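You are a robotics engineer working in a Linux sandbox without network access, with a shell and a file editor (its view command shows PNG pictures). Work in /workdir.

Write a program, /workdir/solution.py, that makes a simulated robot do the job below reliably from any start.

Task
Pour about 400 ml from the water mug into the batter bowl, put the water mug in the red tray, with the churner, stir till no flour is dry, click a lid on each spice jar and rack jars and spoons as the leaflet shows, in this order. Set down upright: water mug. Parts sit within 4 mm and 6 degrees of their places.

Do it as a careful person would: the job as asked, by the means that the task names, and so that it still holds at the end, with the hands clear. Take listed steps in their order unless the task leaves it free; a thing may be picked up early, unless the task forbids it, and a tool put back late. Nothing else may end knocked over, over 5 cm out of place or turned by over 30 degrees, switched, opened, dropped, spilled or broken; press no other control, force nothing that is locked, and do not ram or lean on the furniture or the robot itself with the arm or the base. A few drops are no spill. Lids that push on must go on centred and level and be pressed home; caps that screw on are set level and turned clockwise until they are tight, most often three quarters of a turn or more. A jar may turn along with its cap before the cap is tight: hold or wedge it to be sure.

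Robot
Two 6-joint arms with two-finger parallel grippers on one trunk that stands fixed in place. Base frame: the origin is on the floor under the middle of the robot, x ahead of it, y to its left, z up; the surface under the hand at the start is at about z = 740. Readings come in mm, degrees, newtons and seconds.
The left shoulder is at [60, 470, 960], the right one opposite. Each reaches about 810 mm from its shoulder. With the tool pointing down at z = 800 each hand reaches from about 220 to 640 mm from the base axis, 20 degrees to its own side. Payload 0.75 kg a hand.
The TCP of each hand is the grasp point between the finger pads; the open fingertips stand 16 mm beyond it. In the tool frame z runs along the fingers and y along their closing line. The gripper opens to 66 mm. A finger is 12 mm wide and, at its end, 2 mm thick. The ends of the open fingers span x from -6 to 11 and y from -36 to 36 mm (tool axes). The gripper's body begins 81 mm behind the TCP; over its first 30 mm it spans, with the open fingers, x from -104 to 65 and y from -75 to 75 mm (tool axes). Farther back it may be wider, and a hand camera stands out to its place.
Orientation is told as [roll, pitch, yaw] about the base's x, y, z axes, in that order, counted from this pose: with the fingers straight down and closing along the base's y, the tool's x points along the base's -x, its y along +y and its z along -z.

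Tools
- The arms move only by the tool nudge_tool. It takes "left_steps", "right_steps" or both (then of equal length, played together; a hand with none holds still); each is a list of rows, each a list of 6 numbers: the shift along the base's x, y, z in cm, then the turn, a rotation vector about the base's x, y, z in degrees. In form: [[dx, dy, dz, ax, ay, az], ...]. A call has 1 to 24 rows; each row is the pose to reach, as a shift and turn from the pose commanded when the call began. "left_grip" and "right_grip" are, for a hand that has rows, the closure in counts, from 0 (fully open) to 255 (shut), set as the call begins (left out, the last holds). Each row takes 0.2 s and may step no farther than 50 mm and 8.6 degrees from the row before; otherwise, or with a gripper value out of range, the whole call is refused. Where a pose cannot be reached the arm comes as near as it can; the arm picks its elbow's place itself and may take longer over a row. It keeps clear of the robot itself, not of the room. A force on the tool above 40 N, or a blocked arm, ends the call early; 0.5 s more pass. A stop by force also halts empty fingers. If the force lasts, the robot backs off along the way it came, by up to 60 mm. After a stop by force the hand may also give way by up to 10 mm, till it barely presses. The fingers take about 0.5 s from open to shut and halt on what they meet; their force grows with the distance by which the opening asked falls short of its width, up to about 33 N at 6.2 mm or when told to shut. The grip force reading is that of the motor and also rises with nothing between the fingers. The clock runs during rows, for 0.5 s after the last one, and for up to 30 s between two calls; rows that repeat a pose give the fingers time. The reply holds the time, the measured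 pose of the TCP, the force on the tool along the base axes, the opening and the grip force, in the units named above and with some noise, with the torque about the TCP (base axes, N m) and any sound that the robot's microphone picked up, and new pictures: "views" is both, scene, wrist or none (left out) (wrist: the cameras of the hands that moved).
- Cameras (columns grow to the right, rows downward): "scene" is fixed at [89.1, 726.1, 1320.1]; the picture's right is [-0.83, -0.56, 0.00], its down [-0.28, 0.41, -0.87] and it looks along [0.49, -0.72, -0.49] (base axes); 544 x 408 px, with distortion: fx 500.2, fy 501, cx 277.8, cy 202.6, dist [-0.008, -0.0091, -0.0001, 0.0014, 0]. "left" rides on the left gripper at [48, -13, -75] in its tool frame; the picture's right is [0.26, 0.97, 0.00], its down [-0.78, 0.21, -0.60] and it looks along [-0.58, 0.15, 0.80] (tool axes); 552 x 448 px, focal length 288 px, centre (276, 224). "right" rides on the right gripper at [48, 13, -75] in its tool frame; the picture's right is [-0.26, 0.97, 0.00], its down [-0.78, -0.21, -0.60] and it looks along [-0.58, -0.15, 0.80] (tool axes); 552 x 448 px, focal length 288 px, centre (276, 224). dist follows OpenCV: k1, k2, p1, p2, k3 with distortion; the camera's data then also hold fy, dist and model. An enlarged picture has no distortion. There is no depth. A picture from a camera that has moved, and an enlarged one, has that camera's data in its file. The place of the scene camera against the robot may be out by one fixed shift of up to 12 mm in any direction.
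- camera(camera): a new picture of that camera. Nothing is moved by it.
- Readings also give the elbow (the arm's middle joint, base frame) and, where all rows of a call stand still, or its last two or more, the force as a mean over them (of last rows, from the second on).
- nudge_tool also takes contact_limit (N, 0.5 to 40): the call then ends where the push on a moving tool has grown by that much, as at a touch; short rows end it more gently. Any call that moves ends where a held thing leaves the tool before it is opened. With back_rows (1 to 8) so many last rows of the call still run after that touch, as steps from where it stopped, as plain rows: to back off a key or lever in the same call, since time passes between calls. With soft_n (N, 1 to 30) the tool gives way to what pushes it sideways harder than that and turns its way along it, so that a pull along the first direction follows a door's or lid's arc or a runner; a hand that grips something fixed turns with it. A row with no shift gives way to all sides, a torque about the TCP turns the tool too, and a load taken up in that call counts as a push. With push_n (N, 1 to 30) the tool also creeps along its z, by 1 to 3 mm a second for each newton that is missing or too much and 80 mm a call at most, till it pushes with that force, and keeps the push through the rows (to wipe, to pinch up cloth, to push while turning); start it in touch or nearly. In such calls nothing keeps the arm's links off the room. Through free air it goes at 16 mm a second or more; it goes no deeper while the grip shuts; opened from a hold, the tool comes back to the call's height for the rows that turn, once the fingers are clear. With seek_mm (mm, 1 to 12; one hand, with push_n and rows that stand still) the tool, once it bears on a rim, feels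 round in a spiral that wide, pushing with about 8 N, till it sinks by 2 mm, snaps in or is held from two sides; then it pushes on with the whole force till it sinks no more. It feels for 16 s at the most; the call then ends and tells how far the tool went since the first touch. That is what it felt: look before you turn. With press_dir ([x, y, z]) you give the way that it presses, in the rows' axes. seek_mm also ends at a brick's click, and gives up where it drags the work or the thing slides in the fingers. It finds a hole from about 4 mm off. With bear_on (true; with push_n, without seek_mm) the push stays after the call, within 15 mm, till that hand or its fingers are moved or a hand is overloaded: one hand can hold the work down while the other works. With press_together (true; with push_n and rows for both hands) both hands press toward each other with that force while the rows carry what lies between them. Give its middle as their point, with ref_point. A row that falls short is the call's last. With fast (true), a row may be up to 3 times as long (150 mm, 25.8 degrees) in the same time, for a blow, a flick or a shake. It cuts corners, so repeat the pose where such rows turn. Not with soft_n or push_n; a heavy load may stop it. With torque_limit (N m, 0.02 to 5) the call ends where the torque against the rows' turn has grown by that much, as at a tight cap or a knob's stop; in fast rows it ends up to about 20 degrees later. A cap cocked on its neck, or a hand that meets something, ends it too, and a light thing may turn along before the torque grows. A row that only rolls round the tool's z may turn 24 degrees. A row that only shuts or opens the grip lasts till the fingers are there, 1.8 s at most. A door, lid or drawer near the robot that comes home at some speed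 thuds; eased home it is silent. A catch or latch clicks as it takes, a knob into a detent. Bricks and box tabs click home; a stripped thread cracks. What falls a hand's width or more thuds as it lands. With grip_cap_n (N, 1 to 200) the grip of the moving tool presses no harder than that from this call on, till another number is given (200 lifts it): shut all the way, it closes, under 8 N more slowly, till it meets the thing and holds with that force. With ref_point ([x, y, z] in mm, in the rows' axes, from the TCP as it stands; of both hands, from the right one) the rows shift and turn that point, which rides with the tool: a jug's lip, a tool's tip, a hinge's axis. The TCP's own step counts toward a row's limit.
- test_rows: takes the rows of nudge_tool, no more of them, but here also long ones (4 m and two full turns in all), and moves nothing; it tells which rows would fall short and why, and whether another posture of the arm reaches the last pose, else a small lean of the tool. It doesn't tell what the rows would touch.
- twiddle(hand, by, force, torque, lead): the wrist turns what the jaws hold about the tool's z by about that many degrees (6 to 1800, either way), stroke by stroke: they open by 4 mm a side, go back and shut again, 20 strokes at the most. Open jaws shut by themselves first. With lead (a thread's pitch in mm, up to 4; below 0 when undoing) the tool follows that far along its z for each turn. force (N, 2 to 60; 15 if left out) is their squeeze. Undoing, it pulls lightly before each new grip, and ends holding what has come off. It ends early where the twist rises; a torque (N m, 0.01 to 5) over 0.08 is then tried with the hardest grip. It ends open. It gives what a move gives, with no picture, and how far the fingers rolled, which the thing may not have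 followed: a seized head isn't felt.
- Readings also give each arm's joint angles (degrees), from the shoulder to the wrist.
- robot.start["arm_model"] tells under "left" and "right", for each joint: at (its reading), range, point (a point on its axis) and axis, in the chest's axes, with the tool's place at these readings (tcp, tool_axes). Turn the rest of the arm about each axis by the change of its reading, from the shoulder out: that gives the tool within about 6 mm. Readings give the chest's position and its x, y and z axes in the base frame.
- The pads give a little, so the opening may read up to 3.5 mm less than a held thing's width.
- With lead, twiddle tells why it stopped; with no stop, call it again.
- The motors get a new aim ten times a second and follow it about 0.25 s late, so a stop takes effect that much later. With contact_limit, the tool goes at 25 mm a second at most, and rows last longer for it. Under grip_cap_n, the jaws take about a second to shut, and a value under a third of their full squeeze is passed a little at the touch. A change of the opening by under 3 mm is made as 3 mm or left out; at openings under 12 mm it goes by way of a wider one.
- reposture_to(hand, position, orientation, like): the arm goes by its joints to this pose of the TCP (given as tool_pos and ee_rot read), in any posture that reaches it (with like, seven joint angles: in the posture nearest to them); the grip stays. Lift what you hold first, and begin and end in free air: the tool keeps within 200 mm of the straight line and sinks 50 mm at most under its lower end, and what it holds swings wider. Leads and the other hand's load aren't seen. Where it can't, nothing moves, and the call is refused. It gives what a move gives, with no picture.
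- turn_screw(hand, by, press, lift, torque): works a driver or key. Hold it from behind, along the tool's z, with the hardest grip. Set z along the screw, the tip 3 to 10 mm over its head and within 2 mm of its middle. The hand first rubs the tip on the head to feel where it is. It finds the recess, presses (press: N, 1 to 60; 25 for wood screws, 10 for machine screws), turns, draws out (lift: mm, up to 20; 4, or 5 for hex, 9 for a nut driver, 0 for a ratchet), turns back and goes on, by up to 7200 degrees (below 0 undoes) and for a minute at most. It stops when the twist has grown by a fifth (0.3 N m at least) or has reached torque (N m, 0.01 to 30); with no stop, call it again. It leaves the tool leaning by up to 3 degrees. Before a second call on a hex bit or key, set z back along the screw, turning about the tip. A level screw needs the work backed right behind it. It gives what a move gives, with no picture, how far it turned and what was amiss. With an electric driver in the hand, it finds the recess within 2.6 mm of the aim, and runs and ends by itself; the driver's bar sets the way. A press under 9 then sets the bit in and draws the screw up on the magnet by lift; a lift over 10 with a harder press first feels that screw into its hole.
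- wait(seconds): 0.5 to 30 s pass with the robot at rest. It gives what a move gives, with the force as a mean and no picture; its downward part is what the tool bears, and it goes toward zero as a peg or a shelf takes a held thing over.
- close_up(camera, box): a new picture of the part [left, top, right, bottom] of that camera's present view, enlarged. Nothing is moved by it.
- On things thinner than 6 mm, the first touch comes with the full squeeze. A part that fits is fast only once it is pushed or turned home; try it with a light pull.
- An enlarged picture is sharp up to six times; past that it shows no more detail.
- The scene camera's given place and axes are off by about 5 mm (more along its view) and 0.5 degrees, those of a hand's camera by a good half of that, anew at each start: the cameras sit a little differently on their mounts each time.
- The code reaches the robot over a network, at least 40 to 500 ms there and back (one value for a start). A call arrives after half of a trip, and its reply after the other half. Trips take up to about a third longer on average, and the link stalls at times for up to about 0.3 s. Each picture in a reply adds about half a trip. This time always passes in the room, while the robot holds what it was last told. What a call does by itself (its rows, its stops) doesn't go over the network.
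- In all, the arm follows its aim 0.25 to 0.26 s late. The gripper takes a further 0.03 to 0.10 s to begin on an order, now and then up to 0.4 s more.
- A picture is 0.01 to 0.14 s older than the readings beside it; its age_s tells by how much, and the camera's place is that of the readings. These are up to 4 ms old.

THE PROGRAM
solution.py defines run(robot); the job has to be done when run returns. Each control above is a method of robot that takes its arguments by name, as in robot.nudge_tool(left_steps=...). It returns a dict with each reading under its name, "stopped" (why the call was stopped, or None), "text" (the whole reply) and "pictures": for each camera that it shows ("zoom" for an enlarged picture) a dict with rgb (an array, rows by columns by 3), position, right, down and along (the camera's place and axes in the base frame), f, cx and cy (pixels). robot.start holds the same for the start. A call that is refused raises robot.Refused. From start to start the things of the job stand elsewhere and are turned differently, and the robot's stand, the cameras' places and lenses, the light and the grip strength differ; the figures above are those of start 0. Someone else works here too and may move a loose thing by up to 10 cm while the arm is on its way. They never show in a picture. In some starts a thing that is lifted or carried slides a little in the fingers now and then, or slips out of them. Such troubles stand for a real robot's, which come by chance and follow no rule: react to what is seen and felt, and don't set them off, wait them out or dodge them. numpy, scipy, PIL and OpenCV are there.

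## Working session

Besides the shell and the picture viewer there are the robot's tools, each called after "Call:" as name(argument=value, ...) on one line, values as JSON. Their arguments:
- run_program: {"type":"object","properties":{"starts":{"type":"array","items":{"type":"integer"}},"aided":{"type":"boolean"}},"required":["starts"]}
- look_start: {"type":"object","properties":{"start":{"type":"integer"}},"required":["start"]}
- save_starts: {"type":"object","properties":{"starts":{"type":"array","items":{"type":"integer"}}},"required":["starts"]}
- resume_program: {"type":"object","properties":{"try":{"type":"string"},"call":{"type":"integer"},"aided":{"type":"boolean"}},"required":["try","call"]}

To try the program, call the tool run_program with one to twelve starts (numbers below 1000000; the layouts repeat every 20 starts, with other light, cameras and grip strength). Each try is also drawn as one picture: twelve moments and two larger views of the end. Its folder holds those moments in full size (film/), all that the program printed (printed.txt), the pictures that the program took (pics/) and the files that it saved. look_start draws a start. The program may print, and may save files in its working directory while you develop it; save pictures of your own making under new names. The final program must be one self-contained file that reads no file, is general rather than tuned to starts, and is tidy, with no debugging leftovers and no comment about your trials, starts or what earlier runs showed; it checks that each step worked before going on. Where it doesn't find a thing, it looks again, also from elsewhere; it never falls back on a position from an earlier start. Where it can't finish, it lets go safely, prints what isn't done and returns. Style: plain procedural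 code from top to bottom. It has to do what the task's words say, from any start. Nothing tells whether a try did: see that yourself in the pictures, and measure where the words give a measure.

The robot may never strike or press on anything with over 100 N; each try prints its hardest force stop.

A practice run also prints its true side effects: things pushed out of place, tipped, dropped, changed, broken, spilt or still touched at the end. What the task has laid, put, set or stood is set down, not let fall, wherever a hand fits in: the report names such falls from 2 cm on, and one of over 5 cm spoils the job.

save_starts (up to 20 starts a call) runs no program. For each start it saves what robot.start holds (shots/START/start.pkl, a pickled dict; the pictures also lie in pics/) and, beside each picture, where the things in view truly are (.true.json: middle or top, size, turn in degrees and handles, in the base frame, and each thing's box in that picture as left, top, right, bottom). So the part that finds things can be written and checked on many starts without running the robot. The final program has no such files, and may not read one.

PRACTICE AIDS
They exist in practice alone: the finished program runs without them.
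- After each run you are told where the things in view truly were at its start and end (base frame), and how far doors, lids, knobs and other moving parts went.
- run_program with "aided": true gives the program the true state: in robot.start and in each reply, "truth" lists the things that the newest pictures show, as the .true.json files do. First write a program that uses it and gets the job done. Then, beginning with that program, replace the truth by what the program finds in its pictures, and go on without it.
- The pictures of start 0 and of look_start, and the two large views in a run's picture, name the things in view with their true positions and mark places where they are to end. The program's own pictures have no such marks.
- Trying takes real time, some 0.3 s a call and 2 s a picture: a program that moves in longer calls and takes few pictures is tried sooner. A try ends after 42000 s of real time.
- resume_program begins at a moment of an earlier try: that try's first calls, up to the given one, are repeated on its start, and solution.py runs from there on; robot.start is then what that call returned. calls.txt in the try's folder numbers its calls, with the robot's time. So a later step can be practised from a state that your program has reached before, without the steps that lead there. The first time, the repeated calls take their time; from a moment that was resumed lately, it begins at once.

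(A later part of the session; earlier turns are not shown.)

```bash
cd /workdir; cat parts/c_view.py parts/d_things.py | head -c 29500
```

```text
# ---------------------------------------------------------------- pictures

# Colours as log(R/G), log(B/G) and log(G), each less the table's, then the spread in brightness.
COLOURS = {
    'turmeric': (0.47, -1.13, -0.1, 0.5), 'chilli': (1.1, -0.13, -0.93, 0.5), 'mustard': (0.35, 0.05, -1.1, 0.45),
    'salt': (0.17, 0.15, 0.28, 0.2), 'cumin': (0.37, -0.23, -0.48, 0.35), 'coriander': (0.07, -0.45, -0.27, 0.4),
    'steel': (0.19, 0.11, -0.1, 0.7), 'china': (0.19, 0.16, 0.0, 0.5), 'teak': (0.59, -0.45, -0.75, 0.7),
    'mug': (0.19, 0.10, -0.8, 0.5), 'flour': (0.22, -0.04, 0.22, 0.3), 'wood': (0.54, -0.31, -0.45, 0.6),
    'rim': (0.19, 0.11, -0.3, 1.3), 'red': (1.28, -0.17, -1.1, 0.5), 'table': (0.0, 0.0, -0.1, 0.9),
}
GLINT = (0.19, 0.12, 0.3)
SPICES = ('turmeric', 'chilli', 'mustard', 'salt', 'cumin', 'coriander')
SEARCH_AREA = np.array([[180.0, -740.0], [850.0, 620.0]])
FINGER = np.array([[x, y, z] for z, half, inner, outer in ((16, 6, 0, 2), (-25, 13, 0, 18), (-62, 24, 1, 32))
                   for x in (-half, half) for y in (inner, outer)], float)


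def camera_pose(view, errors=None):
    """Place and axes of a hand camera, its mounting error included."""
    arm = state.arms[view.hand]
    errors = arm.errors if errors is None else errors
    point, axes = tool_pose(view.hand, view.q, errors)
    return point + axes @ (arm.mount[0] + errors[11:14]), axes @ arm.mount[1] @ turn(errors[14:17])


def project(view, points):
    seen = (points - view.place) @ view.axes
    return seen[..., :2] / np.maximum(seen[..., 2:], 1) * view.f + view.centre


def back_project(view, pixels, height):
    rays = np.c_[(pixels - view.centre) / view.f, np.ones(len(pixels))] @ view.axes.T
    return view.place + rays * ((TABLE + height - view.place[2]) / np.minimum(rays[:, 2], -0.05))[:, None]


def sample(image, pixels):
    grid = np.clip(pixels - 0.5, -10, 5000).astype(np.float32).reshape(len(pixels), -1, 2)
    values = cv2.remap(image, grid, None, cv2.INTER_LINEAR, borderMode=cv2.BORDER_CONSTANT)
    return values.reshape(pixels.shape[:-1] + image.shape[2:])


def hide(view, points, margin):
    """Leave the outline of these points out of a view's usable part."""
    hull = cv2.convexHull(np.clip(project(view, points), -5000, 5000).astype(np.int32))
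    cv2.fillConvexPoly(view.free, hull, 0)
    cv2.polylines(view.free, [hull], True, 0, 2 * margin)


def finger_points(gap, side):
    return (FINGER + [0, gap / 2, 0]) * [1, side, 1]


def blank_view(hand, q, lens):
    """A hand camera's view without its picture; `free` marks the pixels that fingers and load leave."""
    arm = state.arms[hand]
    view = Record(hand=hand, q=q, f=lens['f'], centre=np.array([lens['cx'], lens['cy']]), sightings=[])
    view.place, view.axes = camera_pose(view)
    view.free = np.pad(np.ones(np.array(lens['rgb'].shape[:2]) - 6, np.float32), 3)
    point, axes = tool_pose(hand, q)
    for side in (-1, 1):
        hide(view, point + finger_points(arm.gap, side) @ axes.T, 10)
    view.past_fingers = view.free.copy()
    for part in BULK[arm.load.kind] if arm.load else ():
        hide(view, point + to_world(arm.grasp, part_points(*part)) @ axes.T, 8)
    return view


def shows(view, points):
    return (sample(view.free, project(view, points)) > 0.99) & ((points - view.place) @ view.axes[:, 2] > 30)


def make_view(hand, picture):
    arm = state.arms[hand]
    axes = camera_axes(picture) @ arm.mount[1].T
    view = blank_view(hand, nominal_joints(hand, picture['position'] - axes @ arm.mount[0], axes, arm.q), picture)
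    view.rgb = cv2.GaussianBlur(picture['rgb'].astype(np.float32), (0, 0), 0.6)
    logs = np.log(view.rgb + 4)
    view.colour = np.dstack([logs[..., 0] - logs[..., 1], logs[..., 2] - logs[..., 1], logs[..., 1]])
    spots = project(view, table_grid(8))
    seen = sample(view.colour, spots)[sample(view.free, spots) > 0.99]
    green = seen[(seen[:, 0] < -0.07) & (seen[:, 1] < -0.04) & (seen[:, 1] > -0.45) & (seen[:, 2] > 3.9)]
    if len(green) > 40:
        arm.table_colour = np.median(green, axis=0)
    view.colour -= arm.table_colour
    view.colour[view.rgb.min(2) > 225] = GLINT
    return view


def table_grid(step):
    return np.stack(np.meshgrid(*[np.arange(a, b, step) for a, b in SEARCH_AREA.T], [TABLE], indexing='ij'), -1)[:, :, 0]


def likeness(colours, name):
    """How well colours match a named one, from 0 to 1."""
    a, b, brightness, spread = COLOURS[name]
    tolerance = 0.06 + 0.25 * np.hypot(a, b)
    return np.exp(-((colours[..., 0] - a) ** 2 + (colours[..., 1] - b) ** 2) / tolerance ** 2
                  - ((colours[..., 2] - brightness) / spread) ** 2 / 2).astype(np.float32)


# ------------------------------------------------------------- calibration

# Joint offsets, base shift, base tilt, camera shift and camera turn.
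ERROR_SPREAD = np.array([0.7, 0.7, 0.7, 2, 2, 3, 6, 6, 6, 0.3, 0.3, 2, 2, 2, 0.3, 0.3, 0.3])


def camera_slopes(view):
    """How the camera shifts and turns (radians) with each of its arm's errors."""
    def change(errors):
        place, axes = camera_pose(view, errors)
        spin = axes @ view.axes.T
        return np.r_[place, spin[2, 1], spin[0, 2], spin[1, 0]]
    return slopes(change, state.arms[view.hand].errors, 0.01)[1]


def round_blobs(view):
    """The free-standing jar-sized patches of a view: middle pixel, height and colour number."""
    mask = ((view.colour[..., 0] > 0.1) | (view.colour[..., 1] < -0.3)) * view.free
    mask = cv2.morphologyEx(mask.astype(np.uint8), cv2.MORPH_OPEN, np.ones((3, 3)))
    blobs = []
    for contour in cv2.findContours(mask, cv2.RETR_EXTERNAL, cv2.CHAIN_APPROX_NONE)[0]:
        pixels = contour[:, 0] + 0.5
        if cv2.contourArea(contour) < max(120, 0.85 * cv2.contourArea(cv2.convexHull(contour))) \
                or sample(view.free, pixels + 2 * unit(pixels - pixels.mean(0))).min() < 0.5:
            continue
        colour = np.median(sample(view.colour, 0.6 * pixels + 0.4 * pixels.mean(0)), axis=0)
        name = max(SPICES + ('steel',), key=lambda name: likeness(colour, name))
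        pale = name in ('salt', 'steel')
        height = 14.5 if pale else 25.0
        middle, sides, _ = cv2.minAreaRect(back_project(view, pixels, height)[:, :2].astype(np.float32))
        if np.all((middle > SEARCH_AREA[0]) & (middle < SEARCH_AREA[1])) and 38 < min(sides) < 60 \
                and max(sides) < (min(sides) + 6 if pale else 105) and unit(view.place - at(middle, height))[2] > 0.55:
            blobs.append(np.r_[project(view, at(middle, height)), height, 6 if pale else SPICES.index(name)])
    return np.array(blobs).reshape(-1, 4)


def calibrate_roughly(views):
    """Fit both arms' errors so that the blobs of all views fall on each other."""
    found = [(view, blobs) for view, blobs in ((view, round_blobs(view)) for view in views) if len(blobs)]
    if len(found) < 6:
        raise Trouble('too little was seen to calibrate the cameras')
    colour = np.concatenate([blobs[:, 3] for _, blobs in found])
    first, second = np.where(np.triu(colour[:, None] == colour, 1))
    prior = np.tile(ERROR_SPREAD, 2) ** -2
    for width in (45, 35, 28, 22, 17, 13, 10, 8, 6, 5, 4, 4):
        places, shifts = [], []
        for view, blobs in found:
            points = back_project(view, blobs[:, :2], blobs[:, 2])
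            rays, twist = (points - view.place)[:, :, None], camera_slopes(view)
            moves = twist[:3] + np.cross(twist[3:], rays, axisa=0, axisb=1, axisc=1)
            shift = np.zeros((len(points), 2, 34))
            shift[:, :, error_slice(view.hand)] = (moves - rays * moves[:, 2:] / rays[:, 2:])[:, :2]
            places.append(points[:, :2])
            shifts.append(shift)
        places, shifts = np.concatenate(places), np.concatenate(shifts)
        gaps = places[first] - places[second]
        misfit = (length(gaps) / width) ** 2
        weight = np.where(colour[first] < 6, 1 / (1 + misfit) ** 2, np.exp(-misfit)) / (2 * width + 10)
        rows = (shifts[first] - shifts[second]).reshape(-1, 34)
        weighted = rows.T * np.repeat(weight, 2)
        pull = weighted @ gaps.ravel() + prior * all_errors()
        adjust_errors(-np.linalg.solve(weighted @ rows + np.diag(prior), pull), views)


def error_slice(hand):
    return slice(0, 17) if hand == 'left' else slice(17, 34)


def all_errors():
    return np.r_[state.arms['left'].errors, state.arms['right'].errors]


def adjust_errors(step, views):
    for hand, arm in state.arms.items():
        arm.errors = arm.errors + step[error_slice(hand)]
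    for view in views:
        view.place, view.axes = camera_pose(view)


# ------------------------------------------------------------------ things
# A thing's frame has its origin under its middle. Its x runs along a handle or
# a shaft; the rack's x runs toward the spoon slots and its y toward the back.

LID_RADIUS, LID_HEIGHT = 23.95, 14.5
JAR_RADIUS, JAR_HEIGHT = 21.0, 58.0
SPICE_RADIUS, SPICE_HEIGHT = 19.0, 42.7
CAPPED_HEIGHT = 61.0
MUG_RIM, MUG_HEIGHT, MUG_HANDLE = 42.3, 129.0, 76.5
BOWL_RIM, BOWL_HEIGHT = 92.0, 81.0
RACK_TOP, RACK_FLOOR = 28.0, 14.0
TRAY_FLOOR = 5.0
SHAFT_HEIGHT = 15.5
HOLES = {name: np.array([-119.0 + 64 * (n % 3), 40.0 - 68 * (n // 3)]) for n, name in enumerate(SPICES)}
LABEL = np.array([26.4, 6.1, 0])
SLOTS = (np.array([74.5, 0.0]), np.array([128.0, 0.0]))
CHURNER_ENDS = {-1: ((-114, 9), (-104, 15.5)), 1: ((114, 13), (111, 15.5))}  # rings: x and radius
SPOON_RIM = np.array([[-59, 0, 13.5], [-56, 11, 14.3], [-46.5, 19, 14.3], [-35, 22.5, 14.3], [-24, 23, 14.2], [-12, 20, 15.5],
                      [-2, 14, 18], [10, 10.7, 22.5], [25, 8.8, 26.7], [40, 7.7, 30], [54, 6.7, 33.3], [60, 0, 34]])

# Patches that make up the look of each kind from above: weight, colour (None: the thing's own),
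# height, a core box (x from, x to, half width) and the range of distances from that box.
PATCHES = {
    'rack': [(1, 'teak', 25, -155, 155, 68, 0, 1), (-1, 'teak', 25, -159, 159, 72, 6, 18)],
    'tray': [(1, 'red', 3, -30, 30, 30, 0, 20), (-1, 'red', 3, -30, 30, 30, 28, 38)],
    'bowl': [(0.6, 'flour', 14, 0, 0, 0, 0, 42), (-0.3, 'flour', 14, 0, 0, 0, 60, 75),
             (-0.8, 'table', 80, 0, 0, 0, 87, 92), (0.8, 'table', 80, 0, 0, 0, 95, 100)],
    'mug': [(1, 'mug', 128, 0, 0, 0, 0, 37), (-1, 'mug', 128, 0, 0, 0, 46, 54),
            (-0.3, 'table', 117, 50, 74, 0, 0, 4), (0.3, 'table', 117, 60, 74, 0, 10, 14)],
    'churner': [(0.8, 'wood', 15, -80, 80, 0, 0, 6), (-0.8, 'wood', 15, -100, 100, 0, 20, 26)]
    + [patch for x in (-99, 99) for patch in ((-0.3, 'table', 15, x, x, 0, 0, 14), (0.3, 'table', 15, x, x, 0, 19, 24))],
    'jar': [(1, None, 34, 0, 0, 0, 0, 17), (-1, None, 34, 0, 0, 0, 33, 41)],
    'spoon': [(0.5, 'china', 12, -30, -25, 0, 0, 19), (0.5, 'china', 26, 12, 50, 0, 0, 5),
              (-0.5, 'china', 12, -34, -25, 0, 27, 33), (-0.5, 'china', 26, 20, 52, 0, 13, 19)],
}
for kind, top in (('lid', LID_HEIGHT), ('capped', CAPPED_HEIGHT)):
    PATCHES[kind] = [(1, 'steel', top, 0, 0, 0, 0, 21), (-1, 'steel', top, 0, 0, 0, 27, 33),
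                     (-0.2, 'table', top, 0, 0, 0, 0, 21), (0.2, 'table', top, 0, 0, 0, 27, 33)]
SEARCH_TURNS = {'rack': np.arange(-120, -59, 2), 'tray': np.arange(0, 90, 6), 'mug': np.arange(0, 360, 4),
                'churner': np.arange(0, 180, 2), 'spoon': np.arange(0, 360, 5)}
# Room that each kind takes up: core box (x from, x to, y from, y to), margin round it, height.
BULK = {
    'rack': [(-159, 47, -72, 72, 0, RACK_TOP), (47, 159, -72, 72, 0, 20)],
    'tray': [(-44, 44, -44, 44, 14, 10)], 'bowl': [(0, 0, 0, 0, BOWL_RIM, BOWL_HEIGHT)],
    'mug': [(0, 0, 0, 0, MUG_RIM, MUG_HEIGHT), (0, MUG_HANDLE, 0, 0, 6, 123)],
    'churner': [(-105, 105, 0, 0, 9, 25), (-99, -99, 0, 0, 16, 31), (92, 99, 0, 0, 16, 31)],
    'jar': [(0, 0, 0, 0, JAR_RADIUS, JAR_HEIGHT)], 'capped': [(0, 0, 0, 0, LID_RADIUS, CAPPED_HEIGHT)],
    'lid': [(0, 0, 0, 0, LID_RADIUS, LID_HEIGHT)],
    'spoon': [(-36, -24, 0, 0, 23, 18), (0, 52, 0, 0, 8, 36)],
}
EDGE_NOISE = {'lid': 0.3, 'capped': 0.4, 'rack': 0.4, 'mug': 0.6, 'jar': 0.7, 'spoon': 0.9, 'tray': 1.2, 'churner': 1.2}
# Blur moves all edges of a thing out or in together, so that part of a misfit counts little.
BLUR_SHARE = 0.8
CELL = 2.5


def to_world(thing, points):
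    return thing.origin + np.asarray(points, float) @ thing.axes.T


def to_local(thing, points):
    return (points - thing.origin) @ thing.axes


def yaw_of(thing):
    return heading(thing.axes[:, 0])


def things_of(kind):
    return [thing for thing in state.things if thing.kind == kind]


def the(name):
    return next(thing for thing in state.things if thing.name == name)


def known_things(*but):
    return [thing for thing in state.things if thing.status == 'known' and not any(thing is other for other in but)]


def posed(thing, origin, axes):
    """A stand-in for a thing in another pose."""
    return Record(**{**vars(thing), 'origin': origin, 'axes': axes})


def part_points(x0, x1, y0, y1, margin, top):
    around = np.array([direction(angle) for angle in range(0, 360, 45)])
    return np.concatenate([np.array([x, y, z]) + margin * around for x in np.linspace(x0, x1, 1 + int((x1 - x0) / 30 + 0.9))
                           for y in np.linspace(y0, y1, 1 + int((y1 - y0) / 30 + 0.9)) for z in (0, top)])


def bulk_points(thing):
    """Points on the foot and the top of a thing, in its frame."""
    return np.concatenate([part_points(*part) for part in BULK[thing.kind]])


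def box_distance(x, y, x0, x1, y0, y1):
    return np.hypot(x - np.clip(x, x0, x1), y - np.clip(y, y0, y1))


def side_distance(thing, points):
    """Distance of points from a thing as seen from above."""
    local = to_local(thing, points)
    return np.min([box_distance(local[..., 0], local[..., 1], *part[:4]) - part[4] for part in BULK[thing.kind]], 0)


def plan_view(views, colour, height):
    """How much each table cell looks like a colour at this height, over all views."""
    grid = table_grid(CELL) + height * UP
    total, seen = np.zeros(grid.shape[:2]), np.zeros(grid.shape[:2])
    for view in views:
        pixels, rays = project(view, grid), view.place - grid
        weight = sample(view.free, pixels) * np.clip(2.5 * unit(rays)[..., 2] - 1, 0, 1)
        total += weight * sample(likeness(view.colour, colour), pixels)
        seen += weight
    return total / (seen + 0.1)


def search(thing, views, ruled_out):
    """The best match for a thing on the table, outside the known ones: score, place and yaw."""
    grid = table_grid(CELL)
    room = np.ones(grid.shape[:2], bool)
    for place in ruled_out:
        room &= length(grid - at(place, 0)) > 30
    for other in known_things():
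        if other.kind == 'rack':
            local = to_local(state.leaflet or other, grid)
            room &= (local[..., 1] < 72) | (abs(local[..., 0]) > 165)
        if other is not thing.support and other.support is not thing:
            room &= side_distance(other, grid) > 8
    patches = PATCHES[thing.kind]
    maps = {key: plan_view(views, key[0] or thing.name, key[1]) for key in {patch[1:3] for patch in patches}}
    reach = max(max(-patch[3], patch[4]) + patch[5] + patch[7] for patch in patches)
    x, y = np.mgrid[-reach // CELL:1 - -reach // CELL, -reach // CELL:1 - -reach // CELL] * CELL
    best = (-9, None, 0)
    for yaw in SEARCH_TURNS.get(thing.kind, [0]):
        u, v, _ = np.tensordot(rot_z(-yaw), [x, y, 0 * x], 1)
        kernels = dict.fromkeys(maps, 0)
        for weight, colour, height, x0, x1, half, inner, outer in patches:
            gap = box_distance(u, v, x0, x1, -half, half)
            patch = (gap >= inner) & (gap <= outer)
            kernels[colour, height] = kernels[colour, height] + weight * patch / patch.sum()
        score = room * sum(cv2.filter2D(maps[key], -1, kernels[key], borderType=cv2.BORDER_CONSTANT) for key in maps)
        cell = np.unravel_index(score.argmax(), score.shape)
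        if score[cell] > best[0]:
            best = (score[cell], grid[cell], yaw)
    return best


# ---------------------------------------------------------------- outlines
# An outline is a list of pieces: colour inside, points, their tangents and outward directions.

def arc(colour, radius, height, angles, centre=(0, 0)):
    out = np.array([direction(angle) for angle in angles])
    return colour, np.r_[centre, height] + radius * out, np.cross(UP, out), out


def line(colour, start, end, out, count):
    start, end = np.array(start, float), np.array(end, float)
    points = np.linspace(start, end, count + 2)[1:-1]
    return colour, points, np.tile(unit(end - start), (count, 1)), np.tile(np.array(out, float), (count, 1))


def rod(colour, start, end, radius, eye, count):
    """Both sides of a round bar as seen from the eye."""
    start, end = np.array(start, float), np.array(end, float)
    along = unit(end - start)
    toward = eye - start - along * ((eye - start) @ along)
    sine = min(radius / length(toward), 0.9)
    outs = [sine * unit(toward) + s * np.sqrt(1 - sine ** 2) * np.cross(along, unit(toward)) for s in (1, -1)]
    return [line(colour, start + radius * out, end + radius * out, out, count) for out in outs]


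def round_end(colour, rings, end, eye):
    """The tip of a turned shaft that lies along x, as seen from the eye."""
    points = np.array([(x, radius * np.cos(a), SHAFT_HEIGHT + radius * np.sin(a))
                       for x, radius in rings for a in np.radians(np.arange(0, 360, 5))])
    ray = unit(points.mean(0) - eye)
    aside = unit(np.cross(ray, (end, 0, 0)))
    outs = np.array([np.cos(a) * np.cross(aside, ray) + np.sin(a) * aside for a in np.radians(np.linspace(-45, 45, 7))])
    return colour, points[(points @ outs.T).argmax(0)], np.cross(ray, outs), outs


def outline(thing, eye):
    """The edges of a thing that show from the eye, all in the thing's frame."""
    around = np.arange(0, 360, 12)
    if thing.kind == 'lid':
        return [arc('steel', LID_RADIUS, LID_HEIGHT, around)]
    if thing.kind == 'bowl':
        return [arc(None, BOWL_RIM, BOWL_HEIGHT, around)]
    if thing.kind == 'capped':
        return [arc('steel', LID_RADIUS, CAPPED_HEIGHT, around)]
    if thing.kind == 'jar':
        if np.hypot(eye[0], eye[1]) < 0.3 * (eye[2] - SPICE_HEIGHT):
            return [arc(thing.name, SPICE_RADIUS, SPICE_HEIGHT, around)]
        return [arc(thing.name, SPICE_RADIUS, SPICE_HEIGHT, heading(eye) + np.linspace(105, 255, 16))] \
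            + rod(thing.name, (0, 0, 24), (0, 0, 38), JAR_RADIUS, eye, 4)
    if thing.kind == 'mug':
        return [arc('rim', MUG_RIM, MUG_HEIGHT, np.arange(20, 341, 8))] \
            + rod(None, (48, 0, 117), (66, 0, 117), 5.5, eye, 4) + rod(None, (MUG_HANDLE, 0, 55), (MUG_HANDLE, 0, 103), 5.5, eye, 4)
    if thing.kind == 'tray':
        return [line('red', rot_z(a) @ (58, -40, 9), rot_z(a) @ (58, 40, 9), direction(a), 7) for a in range(0, 360, 90)]
    if thing.kind == 'churner':
        return rod('wood', (-84, 0, SHAFT_HEIGHT), (76, 0, SHAFT_HEIGHT), 7.5, eye, 12) \
            + [round_end('wood', rings, end, eye) for end, rings in CHURNER_ENDS.items()]
    if thing.kind == 'spoon':
        corners = np.r_[SPOON_RIM, SPOON_RIM[-2::-1] * [1, -1, 1]]
        return [line('china', a, b, unit(np.cross(UP, b - a)), 2) for a, b in zip(corners, corners[1:])]
    pieces = [line('teak', (-159, 72, RACK_TOP), (47, 72, RACK_TOP), (0, 1, 0), 14)]
    for x, y in HOLES.values():
        a, b, c, d = np.array([x, y - 33, RACK_TOP]) + np.array([[-1, -1, 0], [1, -1, 0], [1, 1, 0], [-1, 1, 0]]) * LABEL
        pieces += [line('china', a, b, (0, -1, 0), 5), line('china', b, c, (1, 0, 0), 3), line('china', c, d, (0, 1, 0), 5)]
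    return pieces


def trace(view, colour, points, tangents, outs, reach):
    """Look for an edge across each point of an outline: its pixel, the normal, and whether it was found."""
    pixels = project(view, points)
    normals = unit(project(view, points + 0.2 * tangents) - pixels)[:, ::-1] * [1, -1]
    normals *= np.sign(((project(view, points + 0.2 * outs) - pixels) * normals).sum(1))[:, None]
    steps = np.arange(-reach - 3, reach + 3.01, 0.5)
    across = pixels[:, None] + steps[:, None] * normals[:, None]
    rgb = sample(view.rgb, across)
    contrast = np.pad(length(rgb[:, 2:] - rgb[:, :-2]), ((0, 0), (1, 1)))
    if colour:
        inside = likeness(sample(view.colour, across), colour)
        drop = inside[:, 2:-10] - inside[:, 10:-2]
    else:
        drop = contrast[:, 6:-6] / 25
    index = np.arange(len(points))
    peak = (drop * (1 - 0.4 * (steps[6:-6] / reach) ** 2)).argmax(1)
    found = drop[index, peak] > 0.2
    window = peak[:, None] + np.arange(3, 10)
    peak = window[index, contrast[index[:, None], window].argmax(1)]
    before, top, after = (contrast[index, peak + k] for k in (-1, 0, 1))
    offset = steps[peak] + 0.5 * np.clip(0.5 * (before - after) / np.minimum(before - 2 * top + after, -1e-6), -1, 1)
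    edges = pixels + offset[:, None] * normals
    return edges, normals, found & (sample(view.free, edges) > 0.99)


def edge_misfit(view, points, edges, normals):
    """Pixels from projected points to their edges, and how that changes as each point moves."""
    seen = (points - view.place) @ view.axes
    slope = np.c_[normals, -(normals * seen[:, :2]).sum(1) / seen[:, 2]] * view.f / seen[:, 2:]
    return ((project(view, points) - edges) * normals).sum(1), slope @ view.axes.T


def in_sight(view, thing, points):
    """Which points of a thing show in a view, with no jar or mug in front of them."""
    shown, rays = shows(view, points), view.place - points
    for other in known_things():
        if other.kind in ('jar', 'capped', 'mug') and other.number != thing.number:
            radius, top = BULK[other.kind][0][4:]
            nearest = ((other.origin - points) * rays)[:, :2].sum(1) / np.maximum((rays[:, :2] ** 2).sum(1), 1)
            over_top = (other.origin[2] + top - points[:, 2]) / np.maximum(rays[:, 2], 1)
            passing = points + np.clip(nearest, 0, np.maximum(over_top, 0))[:, None] * rays - other.origin
            shown &= (over_top <= 0) | (length(passing[:, :2]) > radius + 2)
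    return shown


def sight(view, thing, spread, reaches=(8, 4, 2.5), pivot=np.zeros(3)):
    """Fit a thing's outline to one view. It may shift (mm) along its axes and turn about a pivot by about `spread`."""
    fit = Record(origin=thing.origin, axes=thing.axes, thing=thing)
    change = np.zeros(6)
    prior = np.maximum(np.array(spread, float), 1e-3) ** -2
    for reach in reaches:
        pieces = outline(thing, to_local(fit, view.place))
        local = np.concatenate([piece[1] for piece in pieces])
        shown = in_sight(view, thing, to_world(fit, local))
        if shown.sum() < 10:
            return None
        traced = [trace(view, colour, to_world(fit, p), t @ fit.axes.T, o @ fit.axes.T, reach if colour else min(reach, 3))
                  for colour, p, t, o in pieces]
        edges, normals, found = (np.concatenate(part) for part in zip(*traced))
        found &= shown
        for _ in range(3):
            misfit, slope = edge_misfit(view, to_world(fit, local), edges, normals)
            slope = slope @ fit.axes
            rows = np.c_[slope, np.radians(np.cross(local - pivot, slope))]
            weighted = rows.T * found / (1 + (3 * misfit / reach) ** 2)
            change = change - np.linalg.solve(weighted @ rows + np.diag(prior), weighted @ misfit + prior * change)
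            fit.axes = thing.axes @ turn(change[3:])
            fit.origin = to_world(thing, pivot + change[:3]) - fit.axes @ pivot
    good = found & (abs(misfit) < 0.6 + 2 * EDGE_NOISE[thing.kind])
    fit.local, fit.edges, fit.normals = local[good], edges[good], normals[good]
    fit.shown, fit.match = shown.mean(), good.sum() / shown.sum()
    return fit


def convincing(fit):
    return fit is not None and fit.match > 0.6 and fit.shown * fit.match > {'rack': 0.15, 'tray': 0.3}.get(fit.thing.kind, 0.45)


def loosen(thing, shift, yaw):
    """Forget where a thing is to within this much."""
    index = 34 + 3 * thing.number + np.arange(3)
    state.spread[index, index] += np.array([shift, shift, yaw]) ** 2


def absorb(views):
    """Refine the arms' errors and the things' places by the sightings in these views."""
    prior = np.linalg.inv(state.spread)
    moved = np.zeros(len(prior))
    jitter = np.diag(np.array([0.4] * 3 + [np.radians(0.08)] * 3) ** -2)
    for width in (8, 4, 2, 1.2):
        information, pull = prior.copy(), prior @ moved
        for view in views:
            rows, misfits, weights = [], [], []
            for fit in view.sightings:
                points = to_world(fit.thing, fit.local)
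                misfit, slope = edge_misfit(view, points, fit.edges, fit.normals)
                row = np.zeros((len(points), 6 + len(prior)))
                row[:, :6] = -np.c_[slope, np.cross(points - view.place, slope)]
                row[:, 40 + 3 * fit.thing.number:][:, :3] = \
                    np.c_[slope[:, :2], np.radians(np.cross(points - fit.thing.origin, slope)[:, 2])]
                noise = EDGE_NOISE[fit.thing.kind]
                misfit -= BLUR_SHARE * misfit.mean()
                rows.append(row - BLUR_SHARE * row.mean(0))
                misfits.append(misfit)
                weights.append(0.3 / noise ** 2 / (1 + (misfit / (width * 2 * noise)) ** 2))
            if not rows:
                continue
            rows = np.concatenate(rows)
            rows[:, 6:][:, error_slice(view.hand)] = rows[:, :6] @ camera_slopes(view)
            weighted = rows.T * np.concatenate(weights)
            square, push = weighted @ rows, weighted @ np.concatenate(misfits)
            share = square[6:, :6] @ np.linalg.inv(square[:6, :6] + jitter)
            information += square[6:, 6:] - share @ square[:6, 6:]
            pull += push[6:] - share @ push[:6]
        step = -np.linalg.solve(information, pull)
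        moved += step
        adjust_errors(step, views)
        for thing, (x, y, yaw) in zip(state.things, step[34:].reshape(-1, 3)):
            thing.origin, thing.axes = thing.origin + [x, y, 0], rot_z(yaw) @ thing.axes
    state.spread = np.linalg.inv(information)


def list_things():
    """Each thing is 'lost' till its place is 'known'; it may then be 'held', and a lid on its jar is 'used'."""
    names = [(kind, kind) for kind in ('rack', 'tray', 'bowl', 'mug', 'churner')] + [('jar', name) for name in SPICES] \
        + [('spoon', 'spoon %d' % n) for n in (1, 2)] + [('lid', 'lid %d' % n) for n in range(1, 7)]
    state.things = [Record(number=number, kind=kind, name=name, origin=at((0, 0), 0), axes=np.eye(3),
                           status='lost', support=None, home=None, snapped=False) for number, (kind, name) in enumerate(names)]


def sightings_of(thing, views, shift):
    fits = [sight(view, thing, (shift, shift, shift / 2, 0, 0, shift / 2)) for view in views
            if thing.kind != 'bowl' and unit(view.place - thing.origin)[2] > 0.5]
    return [fit for fit in fits if convincing(fit)]


def match_rim(views, origin, reach, step):
    """Search near a place for the faint rim of the glass bowl: how clearly it shows, and where the bowl stands."""
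    shifts = np.arange(-reach, reach + 0.1, step)
    places = origin + np.stack(np.meshgrid(shifts, shifts, [0]), -1).reshape(-1, 1, 3)
    outs = np.array([direction(angle) for angle in range(0, 360, 3)])
    total, count = 0, 20
    for view in views:
        rings = [places + (BOWL_RIM + out) * outs + (BOWL_HEIGHT - 2) * UP for out in (-0.7, 1.3, 3, 5)]
        rim, edge, near, far = (sample(view.rgb, project(view, ring)) for ring in rings)
        shown = shows(view, rings[1])
        total = total + ((np.minimum(length(rim - edge), 14) - np.minimum(length(near - far), 14)) * shown).sum(1)
        count = count + shown.sum(1)
    return (total / count).max(), places[(total / count).argmax(), 0]


def head_first(churner, views):
    """The churner's axes with x toward its head, the end that is fluted."""
    roughness = {}
    for end in (1, -1):
        patch = to_world(churner, [[(end * x, y, 26) for y in np.linspace(-9, 9, 19)] for x in (96, 100, 104)])
        looks = [sample(view.colour, project(view, patch))[..., 2].mean(0) for view in views
                 if shows(view, patch).all() and unit(view.place - patch[1, 9])[2] > 0.7]
        roughness[end] = np.mean([abs(np.diff(look[::2], 2)).mean() for look in looks] or [np.nan])
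    return churner.axes @ rot_z(180 if roughness[-1] > roughness[1] else 0)


def place_things(views):
    """Search the views for all lost things. Gives those that were found."""
    lost = [thing for thing in state.things if thing.status == 'lost']
    for thing in lost:
        ruled_out = []
        if thing.kind == 'bowl' and thing.home:
            clarity, place = match_rim([view for view in views if unit(view.place - thing.origin)[2] > 0.7][:3]
                                       or views[:1], thing.origin, 110, 2)
            if clarity > 1.8:
                thing.origin, thing.status = place, 'known'
        while thing.status == 'lost' and len(ruled_out) < 3:
            score, place, yaw = search(thing, views, ruled_out)
            if score < 0.22:
                break
            ruled_out.append(place)
            trial = posed(thing, place, rot_z(yaw))
            if thing.support and side_distance(thing.support, place) < 0:
                trial.origin = at
```

```bash
cd /workdir; cat parts/c_view.py parts/d_things.py | tail -c +29501; cat parts/e_plan.py
```

```text
(place, thing.origin[2] - TABLE)
            else:
                trial.support = None
            if thing.kind == 'bowl' or sightings_of(trial, views, 8):
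                thing.origin, thing.support, thing.status = trial.origin, trial.support, 'known'
                thing.axes = head_first(trial, views) if thing.kind == 'churner' else trial.axes
    return [thing for thing in lost if thing.status == 'known']


def calibrate(views):
    """Find all things in the survey and fit the arms' errors and the places to it."""
    calibrate_roughly(views)
    for _ in range(2):
        list_things()
        place_things(views)
        for shift in (8, 2):
            state.spread = np.diag(np.r_[np.tile(ERROR_SPREAD, 2), np.full(3 * len(state.things), 20)] ** 2)
            for view in views:
                view.sightings = [fit for thing in known_things() for fit in sightings_of(thing, [view], shift)]
            absorb(views)

# ------------------------------------------------------------- keeping clear

# Boxes round the rail, the bracket, the camera and the wrist: x from, x to, half width, z from, z to.
HAND_BOXES = ((-36, 36, 75, -111, -81), (-104, -36, 32, -125, -81), (38, 65, 26, -88, -62), (-40, 40, 42, -215, -111))
HAND_POINTS = np.array([(x, y, z) for x0, x1, half, z0, z1 in HAND_BOXES
                        for x in np.linspace(x0, x1, 4) for y in np.linspace(-half, half, 2 + half // 12)
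                        for z in np.linspace(z0, z1, 2 + (z1 - z0) // 40)])
FINGER_POINTS = np.array([FINGER[k:k + 4] + t * (FINGER[k + 4:k + 8] - FINGER[k:k + 4])
                          for k in (0, 4) for t in np.linspace(0, 1, 6)]).reshape(-1, 3)
STAND_FRONT = 190.0


def arm_points(hand, path, gap):
    """Points on the hand and forearm, and points on the fingers, all along a path."""
    local = np.concatenate([(FINGER_POINTS + [0, gap / 2, 0]) * [1, side, 1] for side in (-1, 1)])
    body, fingers = [], []
    for q in path:
        point, axes = tool_pose(hand, q)
        body += [point + HAND_POINTS @ axes.T, np.linspace(*links(hand, q)[:2], 8) - 45 * UP]
        fingers.append(point + local @ axes.T)
    return np.concatenate(body), np.concatenate(fingers)


def clearance(points, things):
    """The least distance of points from these things, the leaflet behind the rack and the robot's stand."""
    least = np.maximum(points[:, 0] - STAND_FRONT + 30, points[:, 2] - TABLE - 130).min()
    if state.leaflet:
        x, y, z = to_local(state.leaflet, points).T
        least = min(least, np.max([(85 + 0.42 * z - y) * 0.92, abs(x + 15) - 245, z - 275], axis=0).min())
    points = points[points[:, 2] < TABLE + MUG_HEIGHT + 40]
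    for thing in things if len(points) else ():
        x, y, z = to_local(thing, points).T
        for x0, x1, y0, y1, margin, top in BULK[thing.kind]:
            across, above = box_distance(x, y, x0, x1, y0, y1) - margin, z - top
            least = min(least, np.where((across > 0) & (above > 0), np.hypot(across, above), np.maximum(across, above)).min())
    return least


def path_clearance(hand, path):
    """The least distance of an arm and its load from anything, the table included."""
    arm = state.arms[hand]
    points = list(arm_points(hand, path, arm.gap))
    if arm.load:
        load = to_world(arm.grasp, bulk_points(arm.load))
        points += [point + load @ axes.T for point, axes in (tool_pose(hand, q) for q in path)]
    points = np.concatenate(points)
    return min(clearance(points, known_things()), points[:, 2].min() - TABLE)


def raised(hand, q, height):
    """The same hand pose lifted to a height, and drawn in as far as that takes."""
    point, axes = tool_pose(hand, q)
    if height <= point[2] - TABLE:
        return q
    for back in range(0, 200, 15):
        lifted = joints_for(hand, at(point, height) - back * direction(azimuth_to(hand, point)), axes)
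        if within_limits(lifted):
            return lifted
    return q


def forward(axes):
    """The heading at right angles to the closing line, away from the hand's camera."""
    return heading(np.cross(axes[:, 1], UP))


def squared(hand, point, axes):
    """Tool axes turned about the vertical to face away from the shoulder."""
    return rot_z(azimuth_to(hand, point) - forward(axes)) @ axes


def travel(hand, goal):
    """Go to a joint pose by the lowest way that keeps clear. The mug goes slowly and stays upright."""
    arm = state.arms[hand]
    other = OTHER[hand]
    if SIDE[other] * tool_pose(other)[0][1] > -380 and state.arms[other].load is not the('mug'):
        park(other)
    if arm.adrift:
        fix_aim(hand, *arm.aim)
    with_mug = arm.load is the('mug')
    need = 30 if with_mug else 22
    need_at_ends = min(need, path_clearance(hand, [arm.q, goal]) - 2)
    far = with_mug or apart(tool_pose(hand)[0], tool_pose(hand, goal)[0]) > 120

    def room(*corners):
        return path_clearance(hand, np.concatenate([np.linspace(a, b, 2 + int(abs(a - b).max() / 4))
                                                    for a, b in zip(corners, corners[1:])]))

    ways = []
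    for height in (0, 130, 165, 200, 240, 275, 310)[far:]:
        tops = [raised(hand, q, height) for q in (arm.q, goal)]
        if with_mug:
            tops[1:1] = [joints_for(hand, point, squared(hand, point, axes))
                         for point, axes in (tool_pose(hand, q) for q in tops)]
        at_ends = min(room(arm.q, tops[0]), room(tops[-1], goal)) - need_at_ends
        ways.append((min(at_ends + 2, room(*tops) - (need if height else need_at_ends)), tops + [goal]))
        if ways[-1][0] > 0:
            break
    for corner in max(ways, key=lambda way: way[0])[1]:
        if abs(corner - arm.q).max() > 0.7:
            swing(hand, corner, 0.45 if with_mug else 1.0)


def park(hand):
    """Go up and aside, clear of the table's things and of the other arm."""
    swing(hand, raised(hand, state.arms[hand].q, 260))
    swing(hand, joints_for(hand, SHOULDER[hand] + [280, -SIDE[hand] * 30, 90], tool_axes(0)))


def strain(q):
    """How awkward a posture is for fine work."""
    if not within_limits(q) or abs(q[3]) > 80:
        return np.inf
    return (q[3] / 45) ** 2 + (q[5] / 120) ** 2 + max(0, 48 - q[2]) / 7 + max(0, q[1] - 60) / 4 + max(0, 12 - abs(q[4])) / 3


# ----------------------------------------------------------------- looking

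SURVEY = {  # reach, azimuth, height, tilt, roll
    'right': [(350, 25, 310, 20, 90), (330, 35, 230, -25, 60), (380, 20, 270, -25, 30), (410, 40, 230, -15, 15),
              (400, 35, 340, 5, 0), (330, 5, 320, -25, 0), (440, -5, 260, -5, -15), (270, 45, 250, 30, -45),
              (390, 45, 340, 10, -105), (480, 25, 250, 35, -135)],
    'left': [(510, -55, 360, 10, -150), (450, -50, 240, 10, -135), (370, -35, 260, 30, -135), (490, -65, 270, 35, -105),
             (420, -50, 300, -15, -30), (460, -15, 330, 25, 0), (270, -15, 300, 10, 30), (430, -35, 250, -25, 60),
             (450, -15, 240, 40, 105), (500, 0, 300, 30, 150)],
}
WANTED_SHARE = {'rack': 0.55, 'churner': 0.6, 'bowl': 0.85, 'tray': 0.75}


def take_view(hand):
    """A picture from a hand at rest."""
    return make_view(hand, command(hand, [state.arms[hand].aim_q], views='wrist')['pictures'][hand])


def enlarge(view, point, radius):
    """An enlarged picture of the part of a view round a point."""
    half = radius * view.f / ((point - view.place) @ view.axes[:, 2])
    box = np.clip(project(view, point) + [[-half], [half]], 0, view.free.shape[::-1])
    try:
        reply = state.robot.close_up(camera=view.hand, box=[int(side) for side in box.ravel()])
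    except state.robot.Refused:
        return view
    return make_view(view.hand, reply['pictures']['zoom'])


def survey_views(swerve):
    """Pictures of the whole table from the empty hands, with all poses swung aside by an angle."""
    views = []
    for hand in SIDE:
        park(hand)
    for hand, poses in SURVEY.items():
        if not state.arms[hand].load:
            set_gap(hand, FULL_GAP)
            for reach, azimuth, height, tilt, roll in poses:
                point = at(SHOULDER[hand] + reach * direction(azimuth + swerve), height)
                swing(hand, joints_for(hand, point, tool_axes(azimuth + swerve, tilt, roll)))
                views.append(take_view(hand))
            park(hand)
    return views


def survey():
    """Calibrate the arms and find everything, with more pictures as long as something is missing."""
    views = []
    for swerve in (0, -12, 10):
        views += survey_views(swerve)
        calibrate(views)
        if len(known_things()) == len(state.things):
            break
    for thing in known_things():
        thing.home = Record(origin=thing.origin, axes=thing.axes)
    state.leaflet = the('rack').home


def eye_pose(hand, target, distance, azimuth, tilt, roll=0):
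    """Joint readings that put a point into the free middle of the hand's picture."""
    axes = tool_axes(azimuth, tilt, roll)
    return joints_for(hand, target - axes @ [48 - 0.31 * distance, 0, 0.95 * distance - 75], axes)


def views_round(place):
    """Three pictures of the table round a place, from the nearer empty hand."""
    hand = min(SIDE, key=lambda hand: apart(SHOULDER[hand], place) + 999 * bool(state.arms[hand].load))
    if not state.arms[hand].load:
        set_gap(hand, FULL_GAP)
    views = []
    for roll in (-65, 0, 65):
        poses = [eye_pose(hand, at(place, 30), 350, azimuth_to(hand, place), tilt, roll) for tilt in range(-15, 60, 12)]
        for q in [q for q in poses if strain(q) < 4 and path_clearance(hand, [q]) > 30][:1]:
            travel(hand, q)
            views.append(take_view(hand))
    return views


def move_contents(support, before):
    """What stands in the rack or the tray has gone along with it."""
    for thing in known_things():
        if thing.support is support:
            thing.origin, thing.axes = to_world(support, to_local(before, thing.origin)), support.axes @ before.axes.T @ thing.axes
            loosen(thing, 3, 3)


def find_in(views):
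    before = [posed(thing, thing.origin, thing.axes) for thing in state.things]
    found = place_things(views) if views else []
    for thing in found:
        loosen(thing, 20, 20)
        move_contents(thing, before[thing.number])
    for shift in (8, 2) if found else ():
        for view in views:
            view.sightings = [fit for thing in found for fit in sightings_of(thing, [view], shift)]
        absorb(views)
    for thing in found:
        if not thing.home or (thing.kind == 'rack' and apart(thing.origin, thing.home.origin) > 50):
            thing.home = Record(origin=thing.origin, axes=thing.axes)
        state.leaflet = state.leaflet or the('rack').home


def find_lost():
    """Look for what is lost: first where it last was, then all over the table. The rest is 'missing'."""
    for thing in state.things:
        if thing.status == 'lost' and thing.home:
            find_in(views_round(thing.origin))
    for swerve in (5, -8):
        if any(thing.status == 'lost' for thing in state.things):
            find_in(survey_views(swerve))
    for thing in state.things:
        if thing.status == 'lost':
            thing.status = 'missing'


def measure(view, target):
    """Refine a thing's place by a view. False if it does not show about where it was thought to be."""
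    view.sightings = []
    if target.kind == 'bowl':
        clarity, place = match_rim([enlarge(view, at(target.origin, BOWL_HEIGHT), 115)], target.origin, 18, 1)
        if clarity < 2.5:
            return False
        target.origin = place
    else:
        fit = sight(view, target, (8, 8, 1, 0, 0, 5), (20, 10, 5, 3))
        if not convincing(fit):
            return False
        jump = apart(fit.origin, target.origin)
        target.origin, target.axes = at(fit.origin, target.origin[2] - TABLE), fit.axes
        loosen(target, max(0.7, jump), 0.3 if jump < 2 else 3)
        view.sightings = [fit]
    for thing in known_things(target):
        if not thing.support:
            view.sightings += [fit for fit in sightings_of(thing, [view], 3) if apart(fit.origin, thing.origin) < 2.5]
    absorb([view])
    return True


def vantages(hand, target, point, axes):
    """Joint poses near a working pose from which a thing shows well, the best first."""
    arm = state.arms[hand]
    view = blank_view(hand, arm.q, arm.lens)
    tilt = np.degrees(np.arccos(-axes[2, 2]))
    edges = to_world(target, np.concatenate([piece[1] for piece in outline(target, 300 * UP)]))
    choices = []
    for steeper in (0,) if tilt < 15 else np.arange(0, tilt + 1, 14):
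        turned = turn(steeper * unit(np.cross(UP, axes[:, 2]))) @ axes
        for x, y, z in product((0, -22, -50, 30), (0, -60, 60, -120, 120), (-85, -110, -145, -190, -250)):
            eye = point + turned @ [x, y, z]
            view.q = joints_for(hand, eye, turned)
            if strain(view.q) < 7:
                view.place, view.axes = camera_pose(view)
                share = min(in_sight(view, target, edges).mean() / WANTED_SHARE.get(target.kind, 0.95), 1)
                slant = max(0, 0.8 - unit(view.place - edges.mean(0))[2])
                choices.append((length(eye - point) / 120 + abs(y) / 100 + steeper / 50 + 6 * slant - 5 * share, view.q))
    tried = []
    for _, q in sorted(choices, key=lambda choice: choice[0]):
        eye = tool_pose(hand, q)[0]
        if all(length(eye - other) > 50 for other in tried) and path_clearance(hand, [q]) > 14:
            tried.append(eye)
            yield q


def lose(thing):
    thing.status = 'lost'
    raise Trouble('the %s is not where it was' % thing.name)


def measure_from(hand, target, poses):
    """Measure a thing from the first of these joint poses, and from the next if it does not show."""
    was = target.origin
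    for q in islice(poses, 2):
        travel(hand, q)
        if measure(take_view(hand), target):
            break
    else:
        lose(target)
    if apart(was, target.origin) > 15:
        raise Trouble('the %s has moved' % target.name)


def inspect(hand, target, point, axes):
    """Measure a thing from near a working pose."""
    measure_from(hand, target, vantages(hand, target, point, axes))


def watch(hand, target):
    """Measure a thing from afar, out of the other hand's way."""
    def easiest(swerve):
        poses = [(distance / 150 + tilt / 15, eye_pose(hand, at(target.origin, 70), distance,
                                                       azimuth_to(hand, target.origin) + swerve, tilt))
                 for distance, tilt in product((380, 440, 500, 560), range(12, 50, 6))]
        return min(poses, key=lambda pose: pose[0] + strain(pose[1]) + 99 * (path_clearance(hand, [pose[1]]) < 30))[1]

    measure_from(hand, target, map(easiest, (0, 18)))
```

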